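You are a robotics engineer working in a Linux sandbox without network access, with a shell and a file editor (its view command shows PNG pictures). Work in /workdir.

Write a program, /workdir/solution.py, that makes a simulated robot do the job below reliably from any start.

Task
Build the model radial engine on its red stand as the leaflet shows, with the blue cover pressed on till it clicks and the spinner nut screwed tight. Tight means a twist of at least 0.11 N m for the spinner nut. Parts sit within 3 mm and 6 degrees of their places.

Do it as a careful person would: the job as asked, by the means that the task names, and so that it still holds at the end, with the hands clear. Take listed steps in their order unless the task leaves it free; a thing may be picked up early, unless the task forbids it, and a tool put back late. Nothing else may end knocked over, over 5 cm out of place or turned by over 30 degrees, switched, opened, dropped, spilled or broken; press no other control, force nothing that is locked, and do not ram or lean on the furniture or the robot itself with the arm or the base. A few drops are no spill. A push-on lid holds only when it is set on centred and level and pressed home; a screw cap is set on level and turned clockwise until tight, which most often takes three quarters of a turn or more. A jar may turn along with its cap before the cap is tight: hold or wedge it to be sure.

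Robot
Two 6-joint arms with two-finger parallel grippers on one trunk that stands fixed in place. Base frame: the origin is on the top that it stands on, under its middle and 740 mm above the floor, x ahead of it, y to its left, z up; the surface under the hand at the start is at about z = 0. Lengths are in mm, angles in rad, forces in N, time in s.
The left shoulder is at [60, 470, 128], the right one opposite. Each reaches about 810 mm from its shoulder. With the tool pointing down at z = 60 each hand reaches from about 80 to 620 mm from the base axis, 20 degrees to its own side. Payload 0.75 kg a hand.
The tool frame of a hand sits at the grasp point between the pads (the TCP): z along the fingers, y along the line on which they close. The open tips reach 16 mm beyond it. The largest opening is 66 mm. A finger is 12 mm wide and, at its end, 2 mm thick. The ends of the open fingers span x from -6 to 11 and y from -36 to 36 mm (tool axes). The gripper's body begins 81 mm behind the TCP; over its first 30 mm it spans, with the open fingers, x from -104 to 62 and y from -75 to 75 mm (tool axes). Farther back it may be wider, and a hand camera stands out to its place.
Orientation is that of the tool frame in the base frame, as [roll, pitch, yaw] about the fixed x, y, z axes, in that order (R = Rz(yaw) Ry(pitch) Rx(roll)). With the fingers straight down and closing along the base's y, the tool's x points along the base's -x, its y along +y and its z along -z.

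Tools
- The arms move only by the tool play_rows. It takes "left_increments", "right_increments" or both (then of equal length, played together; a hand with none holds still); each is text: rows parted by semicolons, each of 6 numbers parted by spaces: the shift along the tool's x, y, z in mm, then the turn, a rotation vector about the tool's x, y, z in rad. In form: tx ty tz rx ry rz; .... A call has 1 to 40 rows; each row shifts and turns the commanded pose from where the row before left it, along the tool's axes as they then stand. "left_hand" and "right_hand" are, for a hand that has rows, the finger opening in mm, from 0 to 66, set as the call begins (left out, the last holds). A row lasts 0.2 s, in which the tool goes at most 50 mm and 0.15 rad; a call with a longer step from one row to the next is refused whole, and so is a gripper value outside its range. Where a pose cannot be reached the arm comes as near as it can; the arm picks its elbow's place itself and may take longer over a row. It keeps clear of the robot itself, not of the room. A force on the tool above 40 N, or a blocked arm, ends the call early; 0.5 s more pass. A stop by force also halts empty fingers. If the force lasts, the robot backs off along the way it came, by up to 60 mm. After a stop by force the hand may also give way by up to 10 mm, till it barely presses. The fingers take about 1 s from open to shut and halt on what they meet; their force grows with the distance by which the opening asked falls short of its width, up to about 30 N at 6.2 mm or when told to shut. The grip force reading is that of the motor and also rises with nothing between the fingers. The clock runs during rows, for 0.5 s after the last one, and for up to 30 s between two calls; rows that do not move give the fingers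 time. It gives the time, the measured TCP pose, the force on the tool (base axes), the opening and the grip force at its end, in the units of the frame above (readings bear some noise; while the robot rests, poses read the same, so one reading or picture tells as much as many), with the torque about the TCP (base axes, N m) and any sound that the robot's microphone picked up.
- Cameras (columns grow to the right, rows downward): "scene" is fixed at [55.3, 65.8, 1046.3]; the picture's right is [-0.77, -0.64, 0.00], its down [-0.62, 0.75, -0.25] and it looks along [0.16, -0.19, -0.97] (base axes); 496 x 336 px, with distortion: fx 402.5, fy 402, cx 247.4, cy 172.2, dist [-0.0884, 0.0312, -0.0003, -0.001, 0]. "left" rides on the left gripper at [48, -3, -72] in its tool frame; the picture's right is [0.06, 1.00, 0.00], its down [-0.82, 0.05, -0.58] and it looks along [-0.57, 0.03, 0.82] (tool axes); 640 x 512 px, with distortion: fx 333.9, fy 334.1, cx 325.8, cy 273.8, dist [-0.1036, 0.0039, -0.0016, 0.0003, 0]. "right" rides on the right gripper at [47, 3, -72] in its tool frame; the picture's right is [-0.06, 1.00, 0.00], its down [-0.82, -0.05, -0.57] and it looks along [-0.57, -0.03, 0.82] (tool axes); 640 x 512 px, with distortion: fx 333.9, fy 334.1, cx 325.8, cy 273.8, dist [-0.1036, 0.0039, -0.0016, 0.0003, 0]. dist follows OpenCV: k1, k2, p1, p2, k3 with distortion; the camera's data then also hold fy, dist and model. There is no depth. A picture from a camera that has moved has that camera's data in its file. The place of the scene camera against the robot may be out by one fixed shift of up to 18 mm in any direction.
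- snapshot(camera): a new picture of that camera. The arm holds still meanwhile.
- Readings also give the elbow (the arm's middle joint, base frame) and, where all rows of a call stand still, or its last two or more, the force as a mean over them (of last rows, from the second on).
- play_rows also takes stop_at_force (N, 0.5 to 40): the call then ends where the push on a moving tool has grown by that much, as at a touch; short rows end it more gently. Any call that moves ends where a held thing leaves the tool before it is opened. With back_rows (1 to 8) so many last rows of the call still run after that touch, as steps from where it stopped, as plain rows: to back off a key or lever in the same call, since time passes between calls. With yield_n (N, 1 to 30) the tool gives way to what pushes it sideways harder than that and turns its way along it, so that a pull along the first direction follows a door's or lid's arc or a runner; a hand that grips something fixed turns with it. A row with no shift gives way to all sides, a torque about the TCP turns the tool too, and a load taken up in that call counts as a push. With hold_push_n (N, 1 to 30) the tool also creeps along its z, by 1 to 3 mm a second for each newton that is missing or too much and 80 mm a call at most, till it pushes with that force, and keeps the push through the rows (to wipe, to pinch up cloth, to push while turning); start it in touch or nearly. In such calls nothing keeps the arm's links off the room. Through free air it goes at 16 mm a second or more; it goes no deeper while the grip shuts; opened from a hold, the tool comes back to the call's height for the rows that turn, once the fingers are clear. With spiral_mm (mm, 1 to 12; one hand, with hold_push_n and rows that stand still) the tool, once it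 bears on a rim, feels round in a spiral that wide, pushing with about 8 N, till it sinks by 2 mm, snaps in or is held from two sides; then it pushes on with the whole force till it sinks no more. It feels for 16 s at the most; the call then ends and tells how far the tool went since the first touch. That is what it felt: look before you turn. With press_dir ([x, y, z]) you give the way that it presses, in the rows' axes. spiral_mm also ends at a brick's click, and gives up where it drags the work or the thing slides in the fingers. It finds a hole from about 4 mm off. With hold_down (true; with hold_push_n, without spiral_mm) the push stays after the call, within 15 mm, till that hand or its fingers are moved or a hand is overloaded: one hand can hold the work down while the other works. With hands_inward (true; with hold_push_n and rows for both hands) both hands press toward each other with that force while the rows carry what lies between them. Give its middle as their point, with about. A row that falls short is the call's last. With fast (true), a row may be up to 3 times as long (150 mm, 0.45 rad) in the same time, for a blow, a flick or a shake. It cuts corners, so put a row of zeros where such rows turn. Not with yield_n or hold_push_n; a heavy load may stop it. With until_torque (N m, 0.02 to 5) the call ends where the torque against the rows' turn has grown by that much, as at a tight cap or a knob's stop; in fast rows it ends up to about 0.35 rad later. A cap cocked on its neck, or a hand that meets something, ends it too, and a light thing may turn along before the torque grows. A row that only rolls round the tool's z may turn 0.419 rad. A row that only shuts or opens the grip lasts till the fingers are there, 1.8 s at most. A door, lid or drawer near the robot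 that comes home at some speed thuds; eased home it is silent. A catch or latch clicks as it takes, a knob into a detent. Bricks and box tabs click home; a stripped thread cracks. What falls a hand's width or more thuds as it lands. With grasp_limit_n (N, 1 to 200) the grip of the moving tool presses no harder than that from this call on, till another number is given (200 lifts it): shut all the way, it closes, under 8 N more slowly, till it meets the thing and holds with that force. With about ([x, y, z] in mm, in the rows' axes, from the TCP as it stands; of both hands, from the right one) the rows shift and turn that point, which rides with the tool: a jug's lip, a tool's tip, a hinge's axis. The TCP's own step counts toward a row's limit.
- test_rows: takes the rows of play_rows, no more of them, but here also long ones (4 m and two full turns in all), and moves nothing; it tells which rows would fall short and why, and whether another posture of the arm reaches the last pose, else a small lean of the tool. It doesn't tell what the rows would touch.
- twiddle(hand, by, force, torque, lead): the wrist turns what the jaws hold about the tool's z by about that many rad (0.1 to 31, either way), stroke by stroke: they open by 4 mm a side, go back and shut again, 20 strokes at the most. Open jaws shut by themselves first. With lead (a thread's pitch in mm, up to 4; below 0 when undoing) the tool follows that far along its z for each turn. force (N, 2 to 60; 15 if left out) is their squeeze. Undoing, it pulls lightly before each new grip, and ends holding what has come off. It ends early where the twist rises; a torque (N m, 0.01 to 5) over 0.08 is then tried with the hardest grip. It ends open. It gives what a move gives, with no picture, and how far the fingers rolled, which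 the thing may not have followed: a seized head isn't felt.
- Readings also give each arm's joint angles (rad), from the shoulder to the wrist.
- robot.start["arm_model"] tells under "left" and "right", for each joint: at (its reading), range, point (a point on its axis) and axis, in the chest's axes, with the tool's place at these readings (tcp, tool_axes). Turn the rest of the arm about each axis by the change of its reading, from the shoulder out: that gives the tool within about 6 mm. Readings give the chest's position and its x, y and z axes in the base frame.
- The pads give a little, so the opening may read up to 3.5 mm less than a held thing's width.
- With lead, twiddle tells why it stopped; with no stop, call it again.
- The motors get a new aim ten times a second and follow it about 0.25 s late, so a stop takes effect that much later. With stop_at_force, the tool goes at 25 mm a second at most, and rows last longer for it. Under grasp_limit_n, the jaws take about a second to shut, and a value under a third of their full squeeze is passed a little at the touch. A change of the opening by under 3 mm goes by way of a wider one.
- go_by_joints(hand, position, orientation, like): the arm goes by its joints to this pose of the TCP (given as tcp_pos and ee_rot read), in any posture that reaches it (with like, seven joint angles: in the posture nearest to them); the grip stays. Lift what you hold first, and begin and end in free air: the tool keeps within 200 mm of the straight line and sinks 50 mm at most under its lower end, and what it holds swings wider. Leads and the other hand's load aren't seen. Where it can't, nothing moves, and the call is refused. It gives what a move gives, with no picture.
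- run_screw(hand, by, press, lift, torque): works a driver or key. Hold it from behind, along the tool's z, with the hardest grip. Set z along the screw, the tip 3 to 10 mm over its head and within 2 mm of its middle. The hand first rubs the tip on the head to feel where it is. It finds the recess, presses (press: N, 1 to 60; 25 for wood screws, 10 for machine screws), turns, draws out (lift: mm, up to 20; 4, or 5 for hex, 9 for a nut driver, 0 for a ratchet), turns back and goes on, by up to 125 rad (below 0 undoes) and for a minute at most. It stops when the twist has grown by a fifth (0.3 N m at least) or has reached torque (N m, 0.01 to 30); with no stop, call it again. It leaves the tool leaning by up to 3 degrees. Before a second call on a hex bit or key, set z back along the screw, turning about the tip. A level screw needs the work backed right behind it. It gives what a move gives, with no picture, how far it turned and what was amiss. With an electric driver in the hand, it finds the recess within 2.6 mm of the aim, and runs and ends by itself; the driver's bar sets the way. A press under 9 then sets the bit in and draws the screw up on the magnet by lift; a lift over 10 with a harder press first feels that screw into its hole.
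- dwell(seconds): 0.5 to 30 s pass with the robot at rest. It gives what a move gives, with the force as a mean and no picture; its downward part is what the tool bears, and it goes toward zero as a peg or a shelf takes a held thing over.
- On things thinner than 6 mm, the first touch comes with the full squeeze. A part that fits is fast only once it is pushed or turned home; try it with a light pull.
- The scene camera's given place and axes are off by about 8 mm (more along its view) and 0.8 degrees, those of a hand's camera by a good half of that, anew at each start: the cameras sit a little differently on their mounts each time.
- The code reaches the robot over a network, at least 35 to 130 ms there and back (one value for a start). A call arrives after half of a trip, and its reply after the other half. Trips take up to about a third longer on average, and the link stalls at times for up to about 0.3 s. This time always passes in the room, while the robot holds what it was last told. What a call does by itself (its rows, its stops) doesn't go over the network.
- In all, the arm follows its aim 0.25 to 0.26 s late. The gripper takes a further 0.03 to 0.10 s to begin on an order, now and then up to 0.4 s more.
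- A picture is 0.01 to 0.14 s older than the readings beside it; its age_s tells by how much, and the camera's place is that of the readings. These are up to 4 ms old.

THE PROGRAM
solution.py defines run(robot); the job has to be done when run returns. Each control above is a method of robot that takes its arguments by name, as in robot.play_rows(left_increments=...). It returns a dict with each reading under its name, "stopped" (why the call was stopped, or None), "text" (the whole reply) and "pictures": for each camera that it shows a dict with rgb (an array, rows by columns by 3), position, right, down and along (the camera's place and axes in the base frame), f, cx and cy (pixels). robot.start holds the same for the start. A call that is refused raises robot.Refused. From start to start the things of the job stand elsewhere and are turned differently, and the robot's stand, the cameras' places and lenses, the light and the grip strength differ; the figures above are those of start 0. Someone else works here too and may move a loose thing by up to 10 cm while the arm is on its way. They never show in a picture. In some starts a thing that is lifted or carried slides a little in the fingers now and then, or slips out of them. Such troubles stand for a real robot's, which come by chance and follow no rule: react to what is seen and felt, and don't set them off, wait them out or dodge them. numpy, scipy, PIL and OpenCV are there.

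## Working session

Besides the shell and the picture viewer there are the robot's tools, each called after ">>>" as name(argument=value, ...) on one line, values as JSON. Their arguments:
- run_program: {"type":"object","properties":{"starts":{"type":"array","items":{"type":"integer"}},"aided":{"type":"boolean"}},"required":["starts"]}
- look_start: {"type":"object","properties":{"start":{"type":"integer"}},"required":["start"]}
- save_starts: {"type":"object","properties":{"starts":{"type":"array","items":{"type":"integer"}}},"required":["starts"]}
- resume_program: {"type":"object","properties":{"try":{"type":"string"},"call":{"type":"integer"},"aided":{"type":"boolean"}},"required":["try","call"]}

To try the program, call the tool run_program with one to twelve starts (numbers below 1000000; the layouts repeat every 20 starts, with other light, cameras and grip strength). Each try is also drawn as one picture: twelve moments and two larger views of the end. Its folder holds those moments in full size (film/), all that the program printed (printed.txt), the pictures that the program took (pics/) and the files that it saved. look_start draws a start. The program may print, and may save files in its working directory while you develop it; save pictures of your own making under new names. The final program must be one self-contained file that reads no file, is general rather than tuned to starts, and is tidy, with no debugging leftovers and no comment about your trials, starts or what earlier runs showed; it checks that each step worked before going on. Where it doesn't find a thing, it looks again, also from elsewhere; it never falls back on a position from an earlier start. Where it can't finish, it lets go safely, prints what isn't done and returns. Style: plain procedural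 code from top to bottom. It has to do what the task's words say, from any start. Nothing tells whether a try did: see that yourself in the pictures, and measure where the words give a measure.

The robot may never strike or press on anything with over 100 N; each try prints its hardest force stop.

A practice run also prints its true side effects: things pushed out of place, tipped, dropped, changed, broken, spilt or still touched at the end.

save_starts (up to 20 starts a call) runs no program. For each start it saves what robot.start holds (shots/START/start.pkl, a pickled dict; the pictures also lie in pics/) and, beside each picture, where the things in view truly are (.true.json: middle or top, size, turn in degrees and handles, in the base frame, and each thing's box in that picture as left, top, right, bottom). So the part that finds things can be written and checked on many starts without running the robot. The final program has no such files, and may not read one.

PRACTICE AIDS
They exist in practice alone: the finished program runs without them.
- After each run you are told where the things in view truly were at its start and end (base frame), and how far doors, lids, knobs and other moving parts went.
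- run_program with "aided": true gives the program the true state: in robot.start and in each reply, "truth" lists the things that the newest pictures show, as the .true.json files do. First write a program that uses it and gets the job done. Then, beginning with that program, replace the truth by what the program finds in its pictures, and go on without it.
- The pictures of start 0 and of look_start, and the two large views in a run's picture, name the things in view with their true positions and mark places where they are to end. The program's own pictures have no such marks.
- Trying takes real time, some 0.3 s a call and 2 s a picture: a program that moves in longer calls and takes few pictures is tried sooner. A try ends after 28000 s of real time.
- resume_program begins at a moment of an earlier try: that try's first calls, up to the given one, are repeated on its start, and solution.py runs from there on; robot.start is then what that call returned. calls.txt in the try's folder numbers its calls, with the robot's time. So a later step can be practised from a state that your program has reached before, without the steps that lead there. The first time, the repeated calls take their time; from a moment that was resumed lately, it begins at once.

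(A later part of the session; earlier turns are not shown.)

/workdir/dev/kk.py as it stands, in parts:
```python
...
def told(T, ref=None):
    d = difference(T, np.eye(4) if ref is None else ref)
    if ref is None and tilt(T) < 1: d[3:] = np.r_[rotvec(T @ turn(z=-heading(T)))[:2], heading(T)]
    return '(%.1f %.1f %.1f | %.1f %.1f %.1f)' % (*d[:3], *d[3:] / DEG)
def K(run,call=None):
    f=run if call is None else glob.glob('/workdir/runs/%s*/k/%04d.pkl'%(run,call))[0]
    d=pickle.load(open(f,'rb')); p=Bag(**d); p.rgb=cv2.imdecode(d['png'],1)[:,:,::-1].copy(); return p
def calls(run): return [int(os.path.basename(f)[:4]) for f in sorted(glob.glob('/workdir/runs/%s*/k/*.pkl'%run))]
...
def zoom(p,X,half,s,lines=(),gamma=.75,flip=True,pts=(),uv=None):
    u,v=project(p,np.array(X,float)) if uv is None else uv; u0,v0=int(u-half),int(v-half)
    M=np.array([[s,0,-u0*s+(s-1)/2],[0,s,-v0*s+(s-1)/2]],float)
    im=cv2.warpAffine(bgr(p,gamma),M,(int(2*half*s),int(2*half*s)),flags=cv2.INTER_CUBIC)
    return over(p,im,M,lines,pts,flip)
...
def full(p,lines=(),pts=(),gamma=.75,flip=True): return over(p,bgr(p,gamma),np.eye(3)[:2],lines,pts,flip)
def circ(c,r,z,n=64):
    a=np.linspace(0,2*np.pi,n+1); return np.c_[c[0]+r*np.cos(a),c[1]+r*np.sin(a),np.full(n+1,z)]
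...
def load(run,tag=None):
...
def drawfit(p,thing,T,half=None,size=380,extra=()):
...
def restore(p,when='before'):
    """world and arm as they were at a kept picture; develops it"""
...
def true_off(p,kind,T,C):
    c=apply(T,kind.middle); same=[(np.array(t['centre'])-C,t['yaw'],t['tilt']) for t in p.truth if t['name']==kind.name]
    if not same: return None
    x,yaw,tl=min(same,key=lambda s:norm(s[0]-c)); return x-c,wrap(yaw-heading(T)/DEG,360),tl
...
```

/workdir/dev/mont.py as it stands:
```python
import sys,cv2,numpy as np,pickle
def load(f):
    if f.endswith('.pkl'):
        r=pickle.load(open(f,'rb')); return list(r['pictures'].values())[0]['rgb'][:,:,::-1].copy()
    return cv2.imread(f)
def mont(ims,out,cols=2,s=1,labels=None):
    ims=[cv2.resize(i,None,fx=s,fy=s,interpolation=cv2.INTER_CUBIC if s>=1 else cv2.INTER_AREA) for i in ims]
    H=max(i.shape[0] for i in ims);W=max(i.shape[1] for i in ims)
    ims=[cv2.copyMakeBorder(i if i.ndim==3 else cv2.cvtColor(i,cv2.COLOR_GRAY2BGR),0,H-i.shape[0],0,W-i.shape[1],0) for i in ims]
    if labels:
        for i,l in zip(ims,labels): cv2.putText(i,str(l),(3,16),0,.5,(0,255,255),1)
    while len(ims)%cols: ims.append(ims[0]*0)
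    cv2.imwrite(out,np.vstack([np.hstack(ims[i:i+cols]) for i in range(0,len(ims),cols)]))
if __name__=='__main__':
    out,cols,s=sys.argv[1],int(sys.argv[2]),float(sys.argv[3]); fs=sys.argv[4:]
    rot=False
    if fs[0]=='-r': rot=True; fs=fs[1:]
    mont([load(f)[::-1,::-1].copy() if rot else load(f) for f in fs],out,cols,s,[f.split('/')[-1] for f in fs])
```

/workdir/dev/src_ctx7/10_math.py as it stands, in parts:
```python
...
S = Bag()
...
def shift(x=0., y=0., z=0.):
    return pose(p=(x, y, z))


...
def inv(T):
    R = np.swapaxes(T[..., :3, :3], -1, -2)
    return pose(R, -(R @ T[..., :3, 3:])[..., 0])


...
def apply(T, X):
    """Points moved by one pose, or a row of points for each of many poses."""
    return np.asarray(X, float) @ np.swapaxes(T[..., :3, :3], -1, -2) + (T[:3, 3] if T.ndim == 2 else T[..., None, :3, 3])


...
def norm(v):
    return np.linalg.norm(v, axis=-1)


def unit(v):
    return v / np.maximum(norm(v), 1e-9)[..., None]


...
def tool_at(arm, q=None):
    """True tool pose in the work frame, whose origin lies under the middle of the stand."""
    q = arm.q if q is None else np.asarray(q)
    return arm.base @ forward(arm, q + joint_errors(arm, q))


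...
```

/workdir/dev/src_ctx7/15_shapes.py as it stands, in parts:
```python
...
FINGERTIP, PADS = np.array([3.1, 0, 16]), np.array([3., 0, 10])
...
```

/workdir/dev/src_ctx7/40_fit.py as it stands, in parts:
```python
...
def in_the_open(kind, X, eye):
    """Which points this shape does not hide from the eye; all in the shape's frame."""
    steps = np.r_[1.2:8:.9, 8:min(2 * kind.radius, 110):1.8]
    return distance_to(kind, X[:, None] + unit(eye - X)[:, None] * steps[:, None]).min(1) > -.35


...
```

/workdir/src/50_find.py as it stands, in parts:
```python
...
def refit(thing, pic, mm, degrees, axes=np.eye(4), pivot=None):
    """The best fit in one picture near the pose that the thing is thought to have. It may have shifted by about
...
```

>>> resume_program(try="017_start43", call=449, aided=true)

```text
start 43: the program ran to its end; ended at 870 s after 123 calls; force stops 0; side effects: none; picture: runs/018_start43/film.png
truly, at the start (base frame, mm): exhaust ring middle [401.0, -196.0, 23.0], turned -90.0 degrees; finned cylinder middle [435.0, 140.0, 25.0], turned -15.0 degrees; finned cylinder middle [458.0, 333.0, 14.0], turned -87.0 degrees; finned cylinder middle [378.0, 246.0, 26.0], turned -134.0 degrees; finned cylinder middle [509.0, 267.0, 14.0], turned 12.0 degrees; finned cylinder middle [177.0, -31.0, 14.0], turned -100.0 degrees; finned cylinder middle [308.0, 168.0, 27.0], turned -35.0 degrees; finned cylinder middle [259.0, 310.0, 14.0], turned -123.0 degrees; ignition ring middle [289.0, -232.0, 23.0], turned -90.0 degrees; gear housing middle [161.0, -203.0, 9.0], turned 51.0 degrees; wooden propeller middle [188.0, 165.0, 13.0], turned -91.0 degrees; hub spacer middle [223.0, -128.0, 22.0], turned -90.0 degrees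; blue cover middle [293.0, -136.0, 28.0], turned -90.0 degrees; spinner nut middle [223.0, -184.0, 30.0], turned -90.0 degrees; crankcase middle [373.0, 0.0, 73.0], turned -90.0 degrees; engine project board middle [335.0, 0.0, 13.0], turned -90.0 degrees
truly, at the end (base frame, mm): exhaust ring middle [373.0, 0.0, 38.0], turned 31.0 degrees; finned cylinder middle [407.0, -42.0, 59.0], turned -51.0 degrees; finned cylinder middle [362.0, 52.0, 59.0], turned 103.0 degrees; finned cylinder middle [427.0, 0.0, 59.0], turned 0.0 degrees; finned cylinder middle [325.0, 23.0, 59.0], turned 154.0 degrees; finned cylinder middle [325.0, -23.0, 59.0], turned -154.0 degrees; finned cylinder middle [406.0, 42.0, 59.0], turned 51.0 degrees; finned cylinder middle [361.0, -52.0, 59.0], turned -103.0 degrees; ignition ring middle [373.0, 1.0, 78.0], turned 28.0 degrees; gear housing middle [373.0, 1.0, 96.0], turned 144.0 degrees; wooden propeller middle [373.0, 0.0, 113.0], turned 111.0 degrees; hub spacer middle [373.0, 0.0, 123.0], turned 90.0 degrees; blue cover middle [373.0, 0.0, 77.0], turned 28.0 degrees; spinner nut middle [492.0, 64.0, 10.0], turned -40.0 degrees; red tape gun middle [369.0, -556.0, 29.0], turned 10.0 degrees; address label middle [360.0, -740.0, 75.0], turned -90.0 degrees
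Trying again: the spinner nut is not on its seat
Trying again: no hand can take the spinner nut as it lies
Trying again: no hand can take the spinner nut as it lies
Trying again: no hand can take the spinner nut as it lies
Trying again: no hand can take the spinner nut as it lies
Trying again: no hand can take the spinner nut as it lies
Trying again: no hand can take the spinner nut as it lies
Trying again: no hand can take the spinner nut as it lies
Trying again: no hand can take the spinner nut as it lies
Trying again: no hand can take the spinner nut as it lies
Trying again: no hand can take the spinner nut as it lies
Trying again: no hand can take the spinner nut as it lies
Not done: the spinner nut could not be fitted
```

```bash
cd /workdir; cut -c1-200 runs/018_start43/dbg.txt | grep -v TROUBLE
```

```text
[449    0] RESUMED propeller 0
[449    0] STATE propeller 0 cpu 3
[449    0] MOVE left wooden propeller (-181.7 165.7 8.0 | 0.3 -39.5 88.9) seat 2.5 grip (0.3 0.1 25.2 | 2.5 -9.7 14.3)
[453  693]    place wooden propeller (-183.0 165.2 8.3 | -0.1 -37.0 89.1) moved (-1.3 -0.5 0.3 | -0.7 2.5 0.3) 0.57 0.85 T:+1 -0 -0 z13 y-91 t37 E0 0 0
[455  697]    at grip [ 0.83 -0.06 -0.33]
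[456  698]    shut 24.3 28.0
[460  703]    in hand  (-0.4 -0.1 0.4 | 1.0 0.2 -0.0) 0.47 0.77 (0.41 0.42) w 24.3 T:+1 -0 -0 z48 y-91 t38 E0 0 0
[464  715]    in hand  (-0.2 -0.1 0.2 | 0.0 -0.1 0.1) 0.55 0.68 (0.46 0.48) w 24.3 T:-0 +1 -0 z149 y111 t0 E0 0 0
[464  715]    engine (0.0 -0.4 0.5 | -0.1 0.1 -0.6) 0.44 139 grid [ 0.82 -0.64  0.06  0.18  0.17 -0.08]
[467  718]    lined up 2 [ 0.16 -0.  ]
[467  718]    over gate [-0.16 -0.08 29.74]
[468  719]    by arm [ 0.23  0.17 25.72]
[469  720]    by arm [ 0.41  0.26 25.32]
[471  722]    in hand  (-0.2 -0.1 0.2 | -0.0 -0.1 0.1) 0.60 0.70 (0.50 0.49) w 24.3 T:-1 +1 -0 z138 y110 t1 E0 0 0
[471  722]    engine (0.1 0.5 0.9 | 0.0 0.1 -0.2) 0.46 121 grid [ 0.74 -0.73 -0.22  0.07  0.2  -0.07]
[471  722]    gate 28.2 [ 0.3  -0.9  24.48]
[473  726]    down [ 0.36 -0.15 -0.58]
[478  731]    engine (0.1 0.7 0.6 | -0.0 0.1 0.2) 0.45 139 grid [ 0.9  -1.05  0.18  0.17  0.21 -0.01]
[478  731]    ON wooden propeller (-0.2 0.2 0.6 | 0.3 0.2 -0.3) 0.55 0.81 T:-0 +0 -1 z113 y111 t0 E0 0 0
[478  731] STATE spacer 0 cpu 7
[478  731] MOVE right hub spacer (-150.1 -127.8 18.2 | 0.0 0.0 0.4) seat 0.5 grip (5.8 0.0 17.5 | 0.0 10.0 0.0)
[482  740]    place hub spacer (-150.1 -127.6 18.6 | 2.3 -1.2 90.8) moved (0.0 0.2 0.3 | 2.3 -1.2 0.4) 0.56 0.98 T:+0 -0 -1 z22 y-90 t0 E0 0 0
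[484  744]    at grip [-0.58 -1.02  0.57]
[485  746]    shut 21.6 28.1
[489  750]    in hand  (0.3 0.1 -0.0 | 0.6 3.8 0.6) 0.57 0.95 (0.55 0.57) w 21.6 T:+1 -0 -0 z56 y-90 t1 E0 0 0
[492  760]    in hand  (-0.1 0.1 -0.1 | -1.4 -0.3 -0.2) 0.67 0.85 (0.62 0.63) w 21.6 T:-1 -1 -0 z148 y90 t2 E0 0 0
[492  760]    engine (0.7 1.1 0.2 | 0.1 -0.1 -0.6) 0.49 163 grid [ 0.56  0.12  0.06 -0.1   0.09  0.07]
[495  762]    lined up 1 [-0.11 -0.19]
[495  762]    over gate [-0.22 -0.1  17.1 ]
[496  764]    by arm [ 0.18  0.29 15.39]
[497  765]    by arm [ 0.39  0.08 14.8 ]
[499  766]    in hand  (-0.0 0.0 -0.0 | -0.5 -0.1 -0.0) 0.63 0.88 (0.59 0.60) w 21.6 T:-1 -0 -1 z137 y89 t2 E0 0 0
[499  766]    engine (1.1 0.8 0.6 | 0.0 -0.1 -0.1) 0.49 146 grid [ 0.48  0.37 -0.07 -0.08  0.05  0.06]
[499  766]    gate 16.2 [ 0.12  0.58 14.15]
[502  769]    in hand  (-0.0 -0.0 0.1 | 0.1 0.1 0.2) 0.67 0.85 (0.62 0.63) w 21.6 T:-1 +0 -1 z142 y89 t2 E0 0 0
[502  769]    engine (0.9 0.8 0.7 | 0.1 -0.2 -0.0) 0.51 145 grid [ 0.3   0.34 -0.07 -0.14  0.01  0.01]
[504  771]    lined up 2 [ 0.11 -0.01]
[504  771]    over gate [ 0.05 -0.09 17.93]
[505  773]    by arm [ 0.15  0.22 14.1 ]
[506  774]    by arm [ 0.15  0.32 13.8 ]
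[508  775]    in hand  (-0.0 0.1 -0.1 | -0.5 -0.2 -0.0) 0.66 0.89 (0.62 0.63) w 21.6 T:-1 -0 -1 z136 y89 t2 E0 0 0
[508  775]    engine (0.9 1.0 0.5 | -0.0 -0.1 -0.2) 0.49 131 grid [ 0.64  0.22  0.12 -0.06  0.07 -0.02]
[508  775]    gate 16.2 [ 0.25 -0.19 13.99]
[511  778]    in hand  (0.0 0.0 0.0 | -0.2 0.1 0.1) 0.69 0.87 (0.65 0.65) w 21.6 T:-1 +0 -1 z143 y89 t2 E0 0 0
[511  778]    engine (0.9 0.9 0.5 | 0.1 -0.1 -0.1) 0.54 163 grid [ 0.51  0.39 -0.05 -0.11  0.07 -0.  ]
[514  780]    lined up 2 [ 0.16 -0.34]
[514  780]    over gate [-0.12 -1.3  18.83]
[515  782]    by arm [ 0.09 -1.16 14.32]
[516  783]    by arm [ 0.18 -0.86 13.82]
[518  784]    in hand  (0.0 -0.0 -0.0 | 0.3 0.1 0.1) 0.67 0.84 (0.61 0.62) w 21.6 T:-1 +0 -1 z136 y90 t2 E0 0 0
[518  784]    engine (0.7 1.1 0.3 | 0.0 -0.1 -0.6) 0.45 140 grid [ 0.56  0.19 -0.02 -0.04  0.04 -0.01]
[518  784]    gate 16.2 [ 0.36 -1.19 13.65]
[519  787]    down [ 0.17 -0.29  1.08]
[524  793]    engine (1.0 0.9 0.2 | 0.0 -0.1 0.0) 0.50 217 grid [ 0.63  0.22  0.12 -0.13 -0.05  0.08]
[524  793]    ON hub spacer (0.1 -0.5 1.7 | -0.4 -0.0 -0.3) 0.66 0.77 T:-0 -1 -2 z123 y90 t1 E0 0 0
[524  793] STATE nut 0 cpu 11
[524  793] MOVE right spinner nut (-150.1 -184.2 17.9 | -0.0 0.0 -5.3) seat 0.1 grip (5.8 0.0 17.6 | 0.0 10.0 0.0)
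[528  805]    place spinner nut (-150.1 -184.1 18.6 | 0.5 -0.5 -139.3) moved (0.0 0.1 0.7 | 0.5 -0.5 1.0) 0.76 0.93 T:+0 +0 -1 z30 y-90 t0 E0 0 0
[531  810]    at grip [-0.22  0.12 -0.37]
[532  811]    shut 24.8 27.6
[536  816]    in hand  (-1.0 -0.1 0.2 | 1.9 -5.5 -0.5) 0.48 0.94 (0.47 0.49) w 24.8 T:+0 +0 +0 z67 y-90 t1 E0 0 0
[539  822]    in hand SLID (-1.2 -0.3 -2.0 | 0.5 -9.2 0.5) 0.60 0.88 (0.42 0.57) w 24.8 T:-1 +0 -2 z156 y-101 t5 E0 0 0
[539  822]    engine (1.1 0.5 1.2 | 0.0 -0.1 -0.1) 0.54 190 grid [ 0.73 -0.1   0.1  -0.14  0.05 -0.03]
[545  827]    lined up 3 [0.02 0.  ]
[545  827]    over gate [-0.05 -0.06  5.83]
[546  829]    by arm [ 0.15 -0.05  3.09]
[547  830]    by arm [0.26 0.07 3.05]
[549  832]    in hand SLID (-1.1 0.1 2.7 | 0.1 -3.7 -0.0) 0.64 0.93 (0.46 0.62) w 24.8 T:-1 -0 +1 z147 y-100 t14 E0 0 0
[549  832]    engine (1.2 0.6 0.8 | 0.1 -0.1 -0.4) 0.52 196 grid [ 0.27 -0.17  0.01 -0.03  0.04 -0.06]
[549  832]    gate 2 [-0.26  0.07  0.36]
[550  833]    down [-0.12  0.2   0.44]
[555  838]    engine (1.6 0.9 -0.1 | 0.0 -0.1 -0.3) 0.47 239 grid [-0.23  0.04  0.06 -0.03 -0.06 -0.04]
[555  838]    ON spinner nut (1.5 -0.1 -3.6 | -0.7 -1.5 0.5) 0.38 0.26 T:+119 +64 -131 z10 y-40 t122 E0 0 0
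[557  840]    engine (1.8 0.8 -0.2 | 0.0 -0.1 -0.5) 0.45 240 grid [ 0.05  0.03  0.12 -0.04 -0.   -0.04]
[557  840]    place spinner nut (-3.1 -0.4 131.6 | -6.1 12.3 -151.3) moved (-4.7 -1.3 -1.7 | -3.9 8.8 -0.8) 0.46 0.31 T:+120 +63 -133 z10 y-40 t122 E0 0 0
[570  860]   spot spinner nut [112.17  71.07  19.45] 0.59 0.59 0.82 (113.5 73.0 16.9 | 68.0 103.6 -29.2)
[570  860]   spot spinner nut [116.17  71.07  19.45] 0.59 0.57 0.83 (113.7 73.0 16.8 | 73.6 101.5 -26.0)
[570  860] GIVEN UP the spinner nut could not be fitted
[572  870] END cpu 19
```

```bash
cd /workdir; cat > /tmp/g.py <<'E'
exec(open('/workdir/dev/kk.py').read())
ims=[];labs=[]
for c in (528,536,539,549):
    p=K('018',c); arm=restore(p,'after'); t=S.parts['nut'][0]
    ims.append(drawfit(p,t,t.pose,half=90,size=420)); labs.append(c)
for c in (555,570):
    p=K('018',c); ims.append(cv2.resize(full(p)[:,64:576],(420,420))); labs.append(c)
mont(ims,'/workdir/v/a.png',3,1,labs)
E
./py /tmp/g.py
```

```text
(no output)
```

View /workdir/v/a.png

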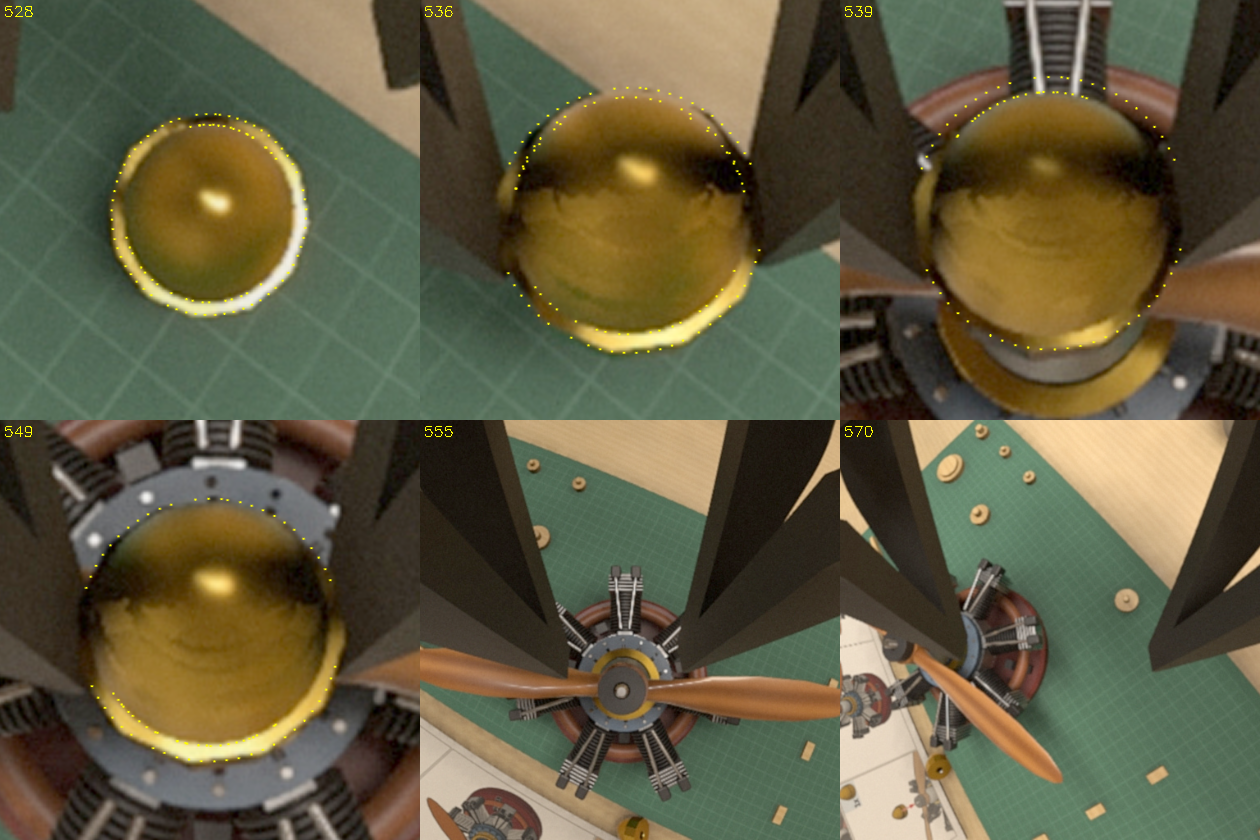

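```bash
cd /workdir; cat > /tmp/g.py <<'E'
exec(open('/workdir/dev/kk.py').read())
ims=[];labs=[]
p=K('018',536); arm=restore(p,'before'); t=S.parts['nut'][0]; H=t.in_hand.copy(); print(told(H))
for c in (536,539,549):
    p=K('018',c); arm=restore(p,'before'); T=tool_at(arm)@H; t.pose=T
    print(told(T), true_off(p,t.kind,T,np.array([373,0,0])))
    ims.append(drawfit(p,t,T,half=70,size=420)); labs.append(c)
for c in (555,560,563):
    cs=calls('018'); c=min(cs,key=lambda x:abs(x-c))
    p=K('018',c); ims.append(zoom(p,[119,64,10],30,7)); labs.append(c)
mont(ims,'/workdir/v/a.png',3,1,labs)
print([x for x in p.truth if x['name']=='spinner nut'])
E
./py /tmp/g.py; ls runs/012_start16/k | head -30 | tr '\n' ' '
```

```text
(2.7 0.0 19.3 | -0.5 170.0 -0.5)
(-150.5 -183.0 55.1 | 0.9 -0.5 -139.6) (array([ 0.59,  0.2 , -0.09]), np.float64(49.581077379635275), 1)
(1.8 -0.2 145.1 | 0.8 -5.5 -150.7) (array([-0.63,  0.42, -1.01]), np.float64(49.74487200688705), 5)
(3.1 1.7 136.3 | 4.7 -13.7 -149.7) (array([-0.31,  0.31, -0.97]), np.float64(49.68981155715892), 14)
[{'name': 'spinner nut', 'centre': [492.0, 64.0, 10.0], 'size': [26.0, 26.0, 24.0], 'yaw': -40.0, 'tilt': 122, 'foot_top_z': [-9.0, 29.0]}]
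```

View /workdir/v/a.png

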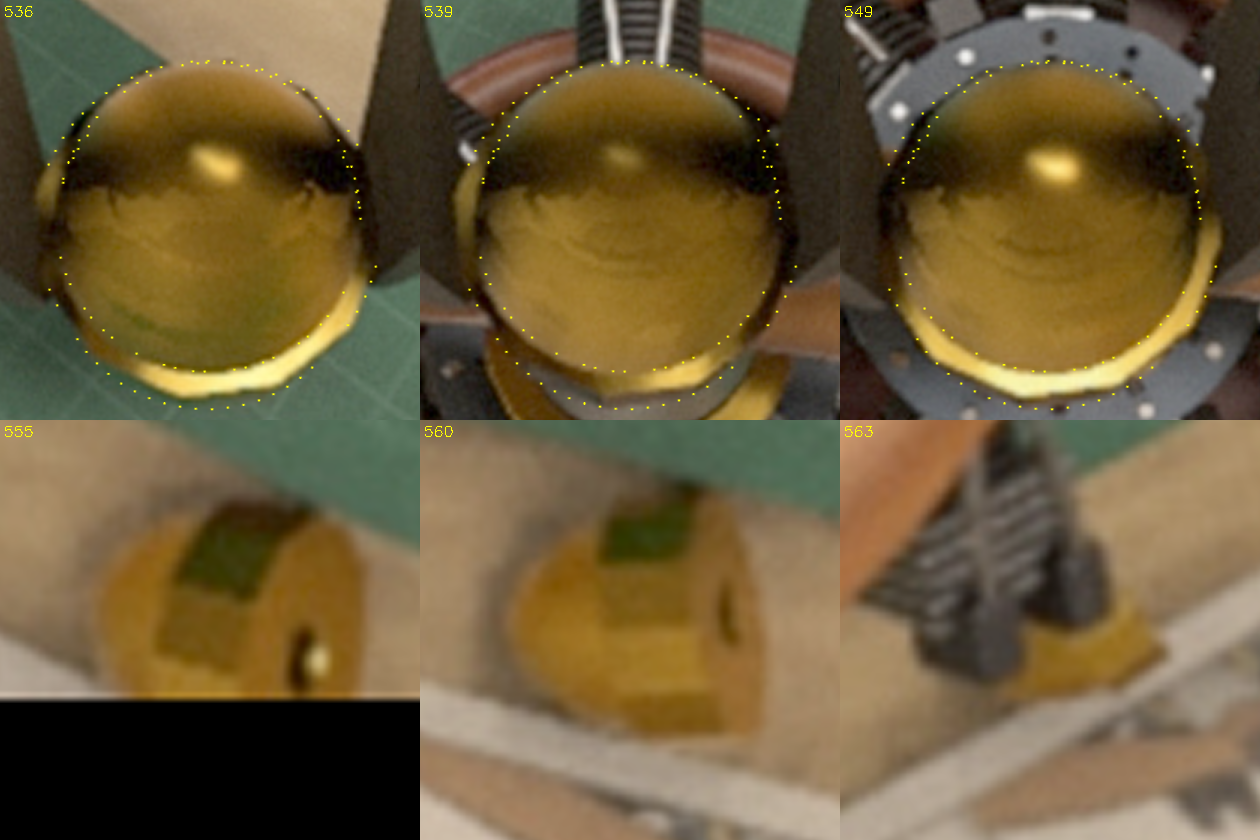

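```bash
cd /workdir; cat > /tmp/g.py <<'E'
exec(open('/workdir/dev/kk.py').read())
MODE=[0]
def outline(kind, eye, count):
    X, along, a, b = np.moveaxis(kind.edges, 1, 0)
    ray = unit(eye - X)
    fa, fb = np.sum(a * ray, 1), np.sum(b * ray, 1)
    across = np.cross(along, ray)
    sharp=np.sum(a * b, 1) < .8
    use=(fa * fb <= 0) | (sharp & (np.minimum(fa, fb) > .12))
    if MODE[0]==1: use=np.where(sharp,np.maximum(fa,fb)>.35,fa*fb<=0)
    if MODE[0]==2: use=np.where(sharp,np.maximum(fa,fb)>0,fa*fb<=0)
    i = np.nonzero(use & (norm(across) > .35))[0]
    i = i[np.linspace(0, len(i) - 1, min(len(i), int(1.5 * count))).astype(int)]
    i = i[in_the_open(kind, X[i], eye)]
    return X[i], unit(across[i]) * np.sign(np.sum(across[i] * (a + b)[i], 1))[:, None]
for run in ('017_start43','017_start48','017_start60','018'):
    H={}
    for c in calls(run):
        d=pickle.load(open(glob.glob('/workdir/runs/%s*/k/%04d.pkl'%(run,c))[0],'rb'))
        held=[i for i,t in enumerate(d['before']) if t['held']]
        if not held: H={}; continue
        if held[0]<9: continue
        p=K(run,c); arm=restore(p,'before'); t=arm.load
        H.setdefault('n',0); H['n']+=1; H.setdefault('H',t.in_hand.copy())
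        if H['n']>2 or abs(np.linalg.det(H['H'])-1)>1e-3: continue
        tool=tool_at(arm); s='%s %d %-10s'%(run[-2:],c,t.kind.name[-10:])
        for MODE[0] in (0,1,2):
            t.in_hand=H['H']; t.pose=tool@t.in_hand
            pads = shift(*apply(inv(t.in_hand), PADS))
            f=refit(t,p,(2.5, .5, 3), (4, 8, 2.5), tool, pads[:3, 3])
            s+=' %-34s %.2f'%(told(inv(tool)@f.pose,t.in_hand).replace(' |',''),f.match)
        print(s)
E
./py /tmp/g.py
```

```text
43 352 blue cover (-0.3 0.1 -0.2 0.1 0.2 0.1)        0.55 (-0.3 0.0 -0.2 0.1 -0.0 0.3)       0.53 (-0.3 0.1 -0.2 0.1 0.0 0.2)        0.53
43 355 blue cover (-0.2 0.1 -0.3 -0.2 0.4 0.4)       0.58 (-0.2 0.1 -0.3 -0.2 0.2 0.7)       0.58 (-0.2 0.1 -0.3 -0.1 0.2 0.0)       0.57
43 388 ition ring (-0.7 -0.2 -0.3 -0.8 -2.2 -0.5)    0.56 (-0.4 -0.1 -0.8 -0.9 -0.5 -0.7)    0.56 (-0.8 -0.2 -0.1 -1.1 -2.6 -0.6)    0.55
43 391 ition ring (-0.6 0.1 -0.8 0.6 1.4 0.1)        0.59 (0.2 -0.1 -2.0 0.4 3.8 -0.1)       0.62 (-0.6 0.1 -0.8 1.0 1.1 0.6)        0.57
43 427 ar housing (-0.0 0.0 0.4 0.1 0.1 -0.2)        0.47 (-1.3 0.1 0.7 -0.0 -3.3 -0.1)      0.47 (-0.0 0.0 0.3 0.2 0.1 -0.4)        0.47
43 430 ar housing (-0.1 0.0 -0.1 0.2 -0.1 0.1)       0.47 (-1.6 0.0 0.7 0.2 -3.6 -0.1)       0.51 (-0.1 0.0 -0.1 0.2 -0.1 0.2)       0.47
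43 460  propeller (-1.8 0.1 2.2 0.2 0.4 3.1)         0.50 (-1.0 0.4 1.2 -0.3 2.6 2.6)        0.48 (-1.8 0.2 2.2 0.3 0.6 3.0)         0.49
43 464  propeller (-1.7 0.2 2.2 0.5 0.2 3.3)         0.56 (-1.5 0.3 2.0 -0.2 0.2 3.3)        0.55 (-1.6 0.2 2.1 0.3 0.2 3.2)         0.56
48 317 blue cover (0.3 0.0 -0.8 0.3 0.2 0.3)         0.63 (0.3 0.0 -0.8 0.2 0.1 0.8)         0.64 (0.3 0.0 -0.8 0.3 0.1 0.5)         0.62
48 320 blue cover (0.4 0.0 -0.9 0.4 0.3 -0.1)        0.59 (0.4 0.0 -0.9 0.4 0.3 -0.2)        0.61 (0.4 0.0 -1.0 0.4 0.2 -0.4)        0.59
48 381 ition ring (0.8 -0.3 -0.5 2.6 6.4 0.2)        0.61 (0.5 -0.3 -0.1 1.8 3.3 1.1)        0.67 (0.6 -0.3 -0.2 2.4 4.3 0.6)        0.60
48 384 ition ring (0.7 -0.3 -0.5 2.9 6.3 0.9)        0.57 (0.2 -0.1 -0.2 1.1 1.6 1.2)        0.58 (0.8 -0.3 -0.5 2.6 5.1 0.9)        0.56
48 421 ar housing (-0.3 -0.1 0.3 -0.0 -0.2 -0.4)     0.46 (-0.3 -0.2 0.3 0.5 0.0 -0.3)       0.47 (-0.3 -0.1 0.2 0.2 -0.1 -0.4)      0.46
48 424 ar housing (-0.1 -0.0 -0.3 0.0 -0.1 -0.4)     0.66 (-0.1 -0.0 -0.3 -0.0 -0.1 -0.4)    0.68 (-0.1 -0.0 -0.3 0.0 -0.1 -0.4)     0.66
60 392 blue cover (0.5 0.0 -0.8 -0.2 0.3 0.1)        0.55 (0.6 0.0 -0.9 -0.1 0.4 0.6)        0.59 (0.5 0.0 -0.9 -0.1 0.4 0.5)        0.55
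60 395 blue cover (0.5 0.0 -0.7 -0.0 0.4 -0.6)       0.64 (0.6 0.0 -0.7 -0.0 0.5 0.1)        0.63 (0.5 0.0 -0.7 -0.0 0.4 0.0)        0.64
18 460  propeller (-0.5 -0.1 0.4 1.2 0.3 -0.0)       0.48 (-0.4 0.1 0.4 0.5 0.2 -0.0)        0.43 (-0.5 -0.1 0.6 1.1 0.2 -0.0)       0.48
18 464  propeller (-0.7 -0.1 0.9 1.0 0.0 0.1)        0.57 (-0.9 -0.0 1.1 0.4 -0.1 0.2)       0.55 (-0.8 -0.1 1.0 0.9 -0.0 0.1)       0.56
18 489 hub spacer (0.4 0.1 -0.1 0.4 4.0 0.3)         0.58 (0.8 0.0 -0.7 0.6 5.4 0.3)         0.57 (0.4 0.1 -0.1 -0.1 3.9 0.3)        0.58
18 492 hub spacer (0.2 0.3 -0.1 -1.9 3.1 0.1)        0.68 (0.3 0.1 -0.2 -0.1 2.8 0.1)        0.66 (0.2 0.3 -0.2 -1.7 3.0 0.1)        0.66
18 536 pinner nut (0.2 -0.1 0.2 1.9 1.3 0.0)         0.52 (1.1 0.2 -0.4 0.1 4.3 -0.5)        0.56 (-1.1 -0.2 0.3 2.2 -5.6 -0.0)      0.49
18 539 pinner nut (-0.1 0.5 -1.3 -1.8 -3.4 -0.3)     0.52 (1.0 0.0 -0.6 1.2 3.0 -0.2)        0.55 (-0.0 0.2 -1.2 -0.1 -2.6 -0.0)     0.50
```

```bash
cd /workdir; cat > /tmp/g.py <<'E'
exec(open('/workdir/dev/kk.py').read())
ims=[];labs=[]
def rings(T,L): return [(apply(T,circ((0,0),r,z)),col) for r,z,col in L]
p=K('018',536); arm=restore(p,'before'); t=S.parts['nut'][0]; H=t.in_hand.copy()
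N=[(12.8,0,(255,0,0)),(12.8,10.2,(0,255,255)),(11.3,10.2,(0,0,255))]
def z(p,T,L,half,s,c=(0,0,8)): return zoom(p,apply(T,c),half,s,pts=rings(T,L))
for c in (536,549):
    p=K('018',c); arm=restore(p,'before'); T=tool_at(arm)@H
    ims.append(z(p,T,N,70,3)); labs.append(c)
p=K('018',528); arm=restore(p,'after'); ims.append(z(p,t.pose,N,52.5,4)); labs.append(528)
R=[(22.4,0,(255,0,0)),(22.4,9.5,(0,255,255)),(16.9,9.5,(0,0,255)),(16.9,0,(255,0,255))]
t=S.parts['ignition'][0]
p=K('017_start48',381); arm=restore(p,'before'); H=t.in_hand.copy()
for c in (381,384):
    p=K('017_start48',c); arm=restore(p,'before'); T=tool_at(arm)@H
    ims.append(z(p,T,R,105,2)); labs.append(c)
p=K('017_start43',380); arm=restore(p,'after'); ims.append(z(p,t.pose,R,70,3)); labs.append(380)
mont(ims,'/workdir/v/a.png',3,1,labs)
E
./py /tmp/g.py
```

```text
(no output)
```

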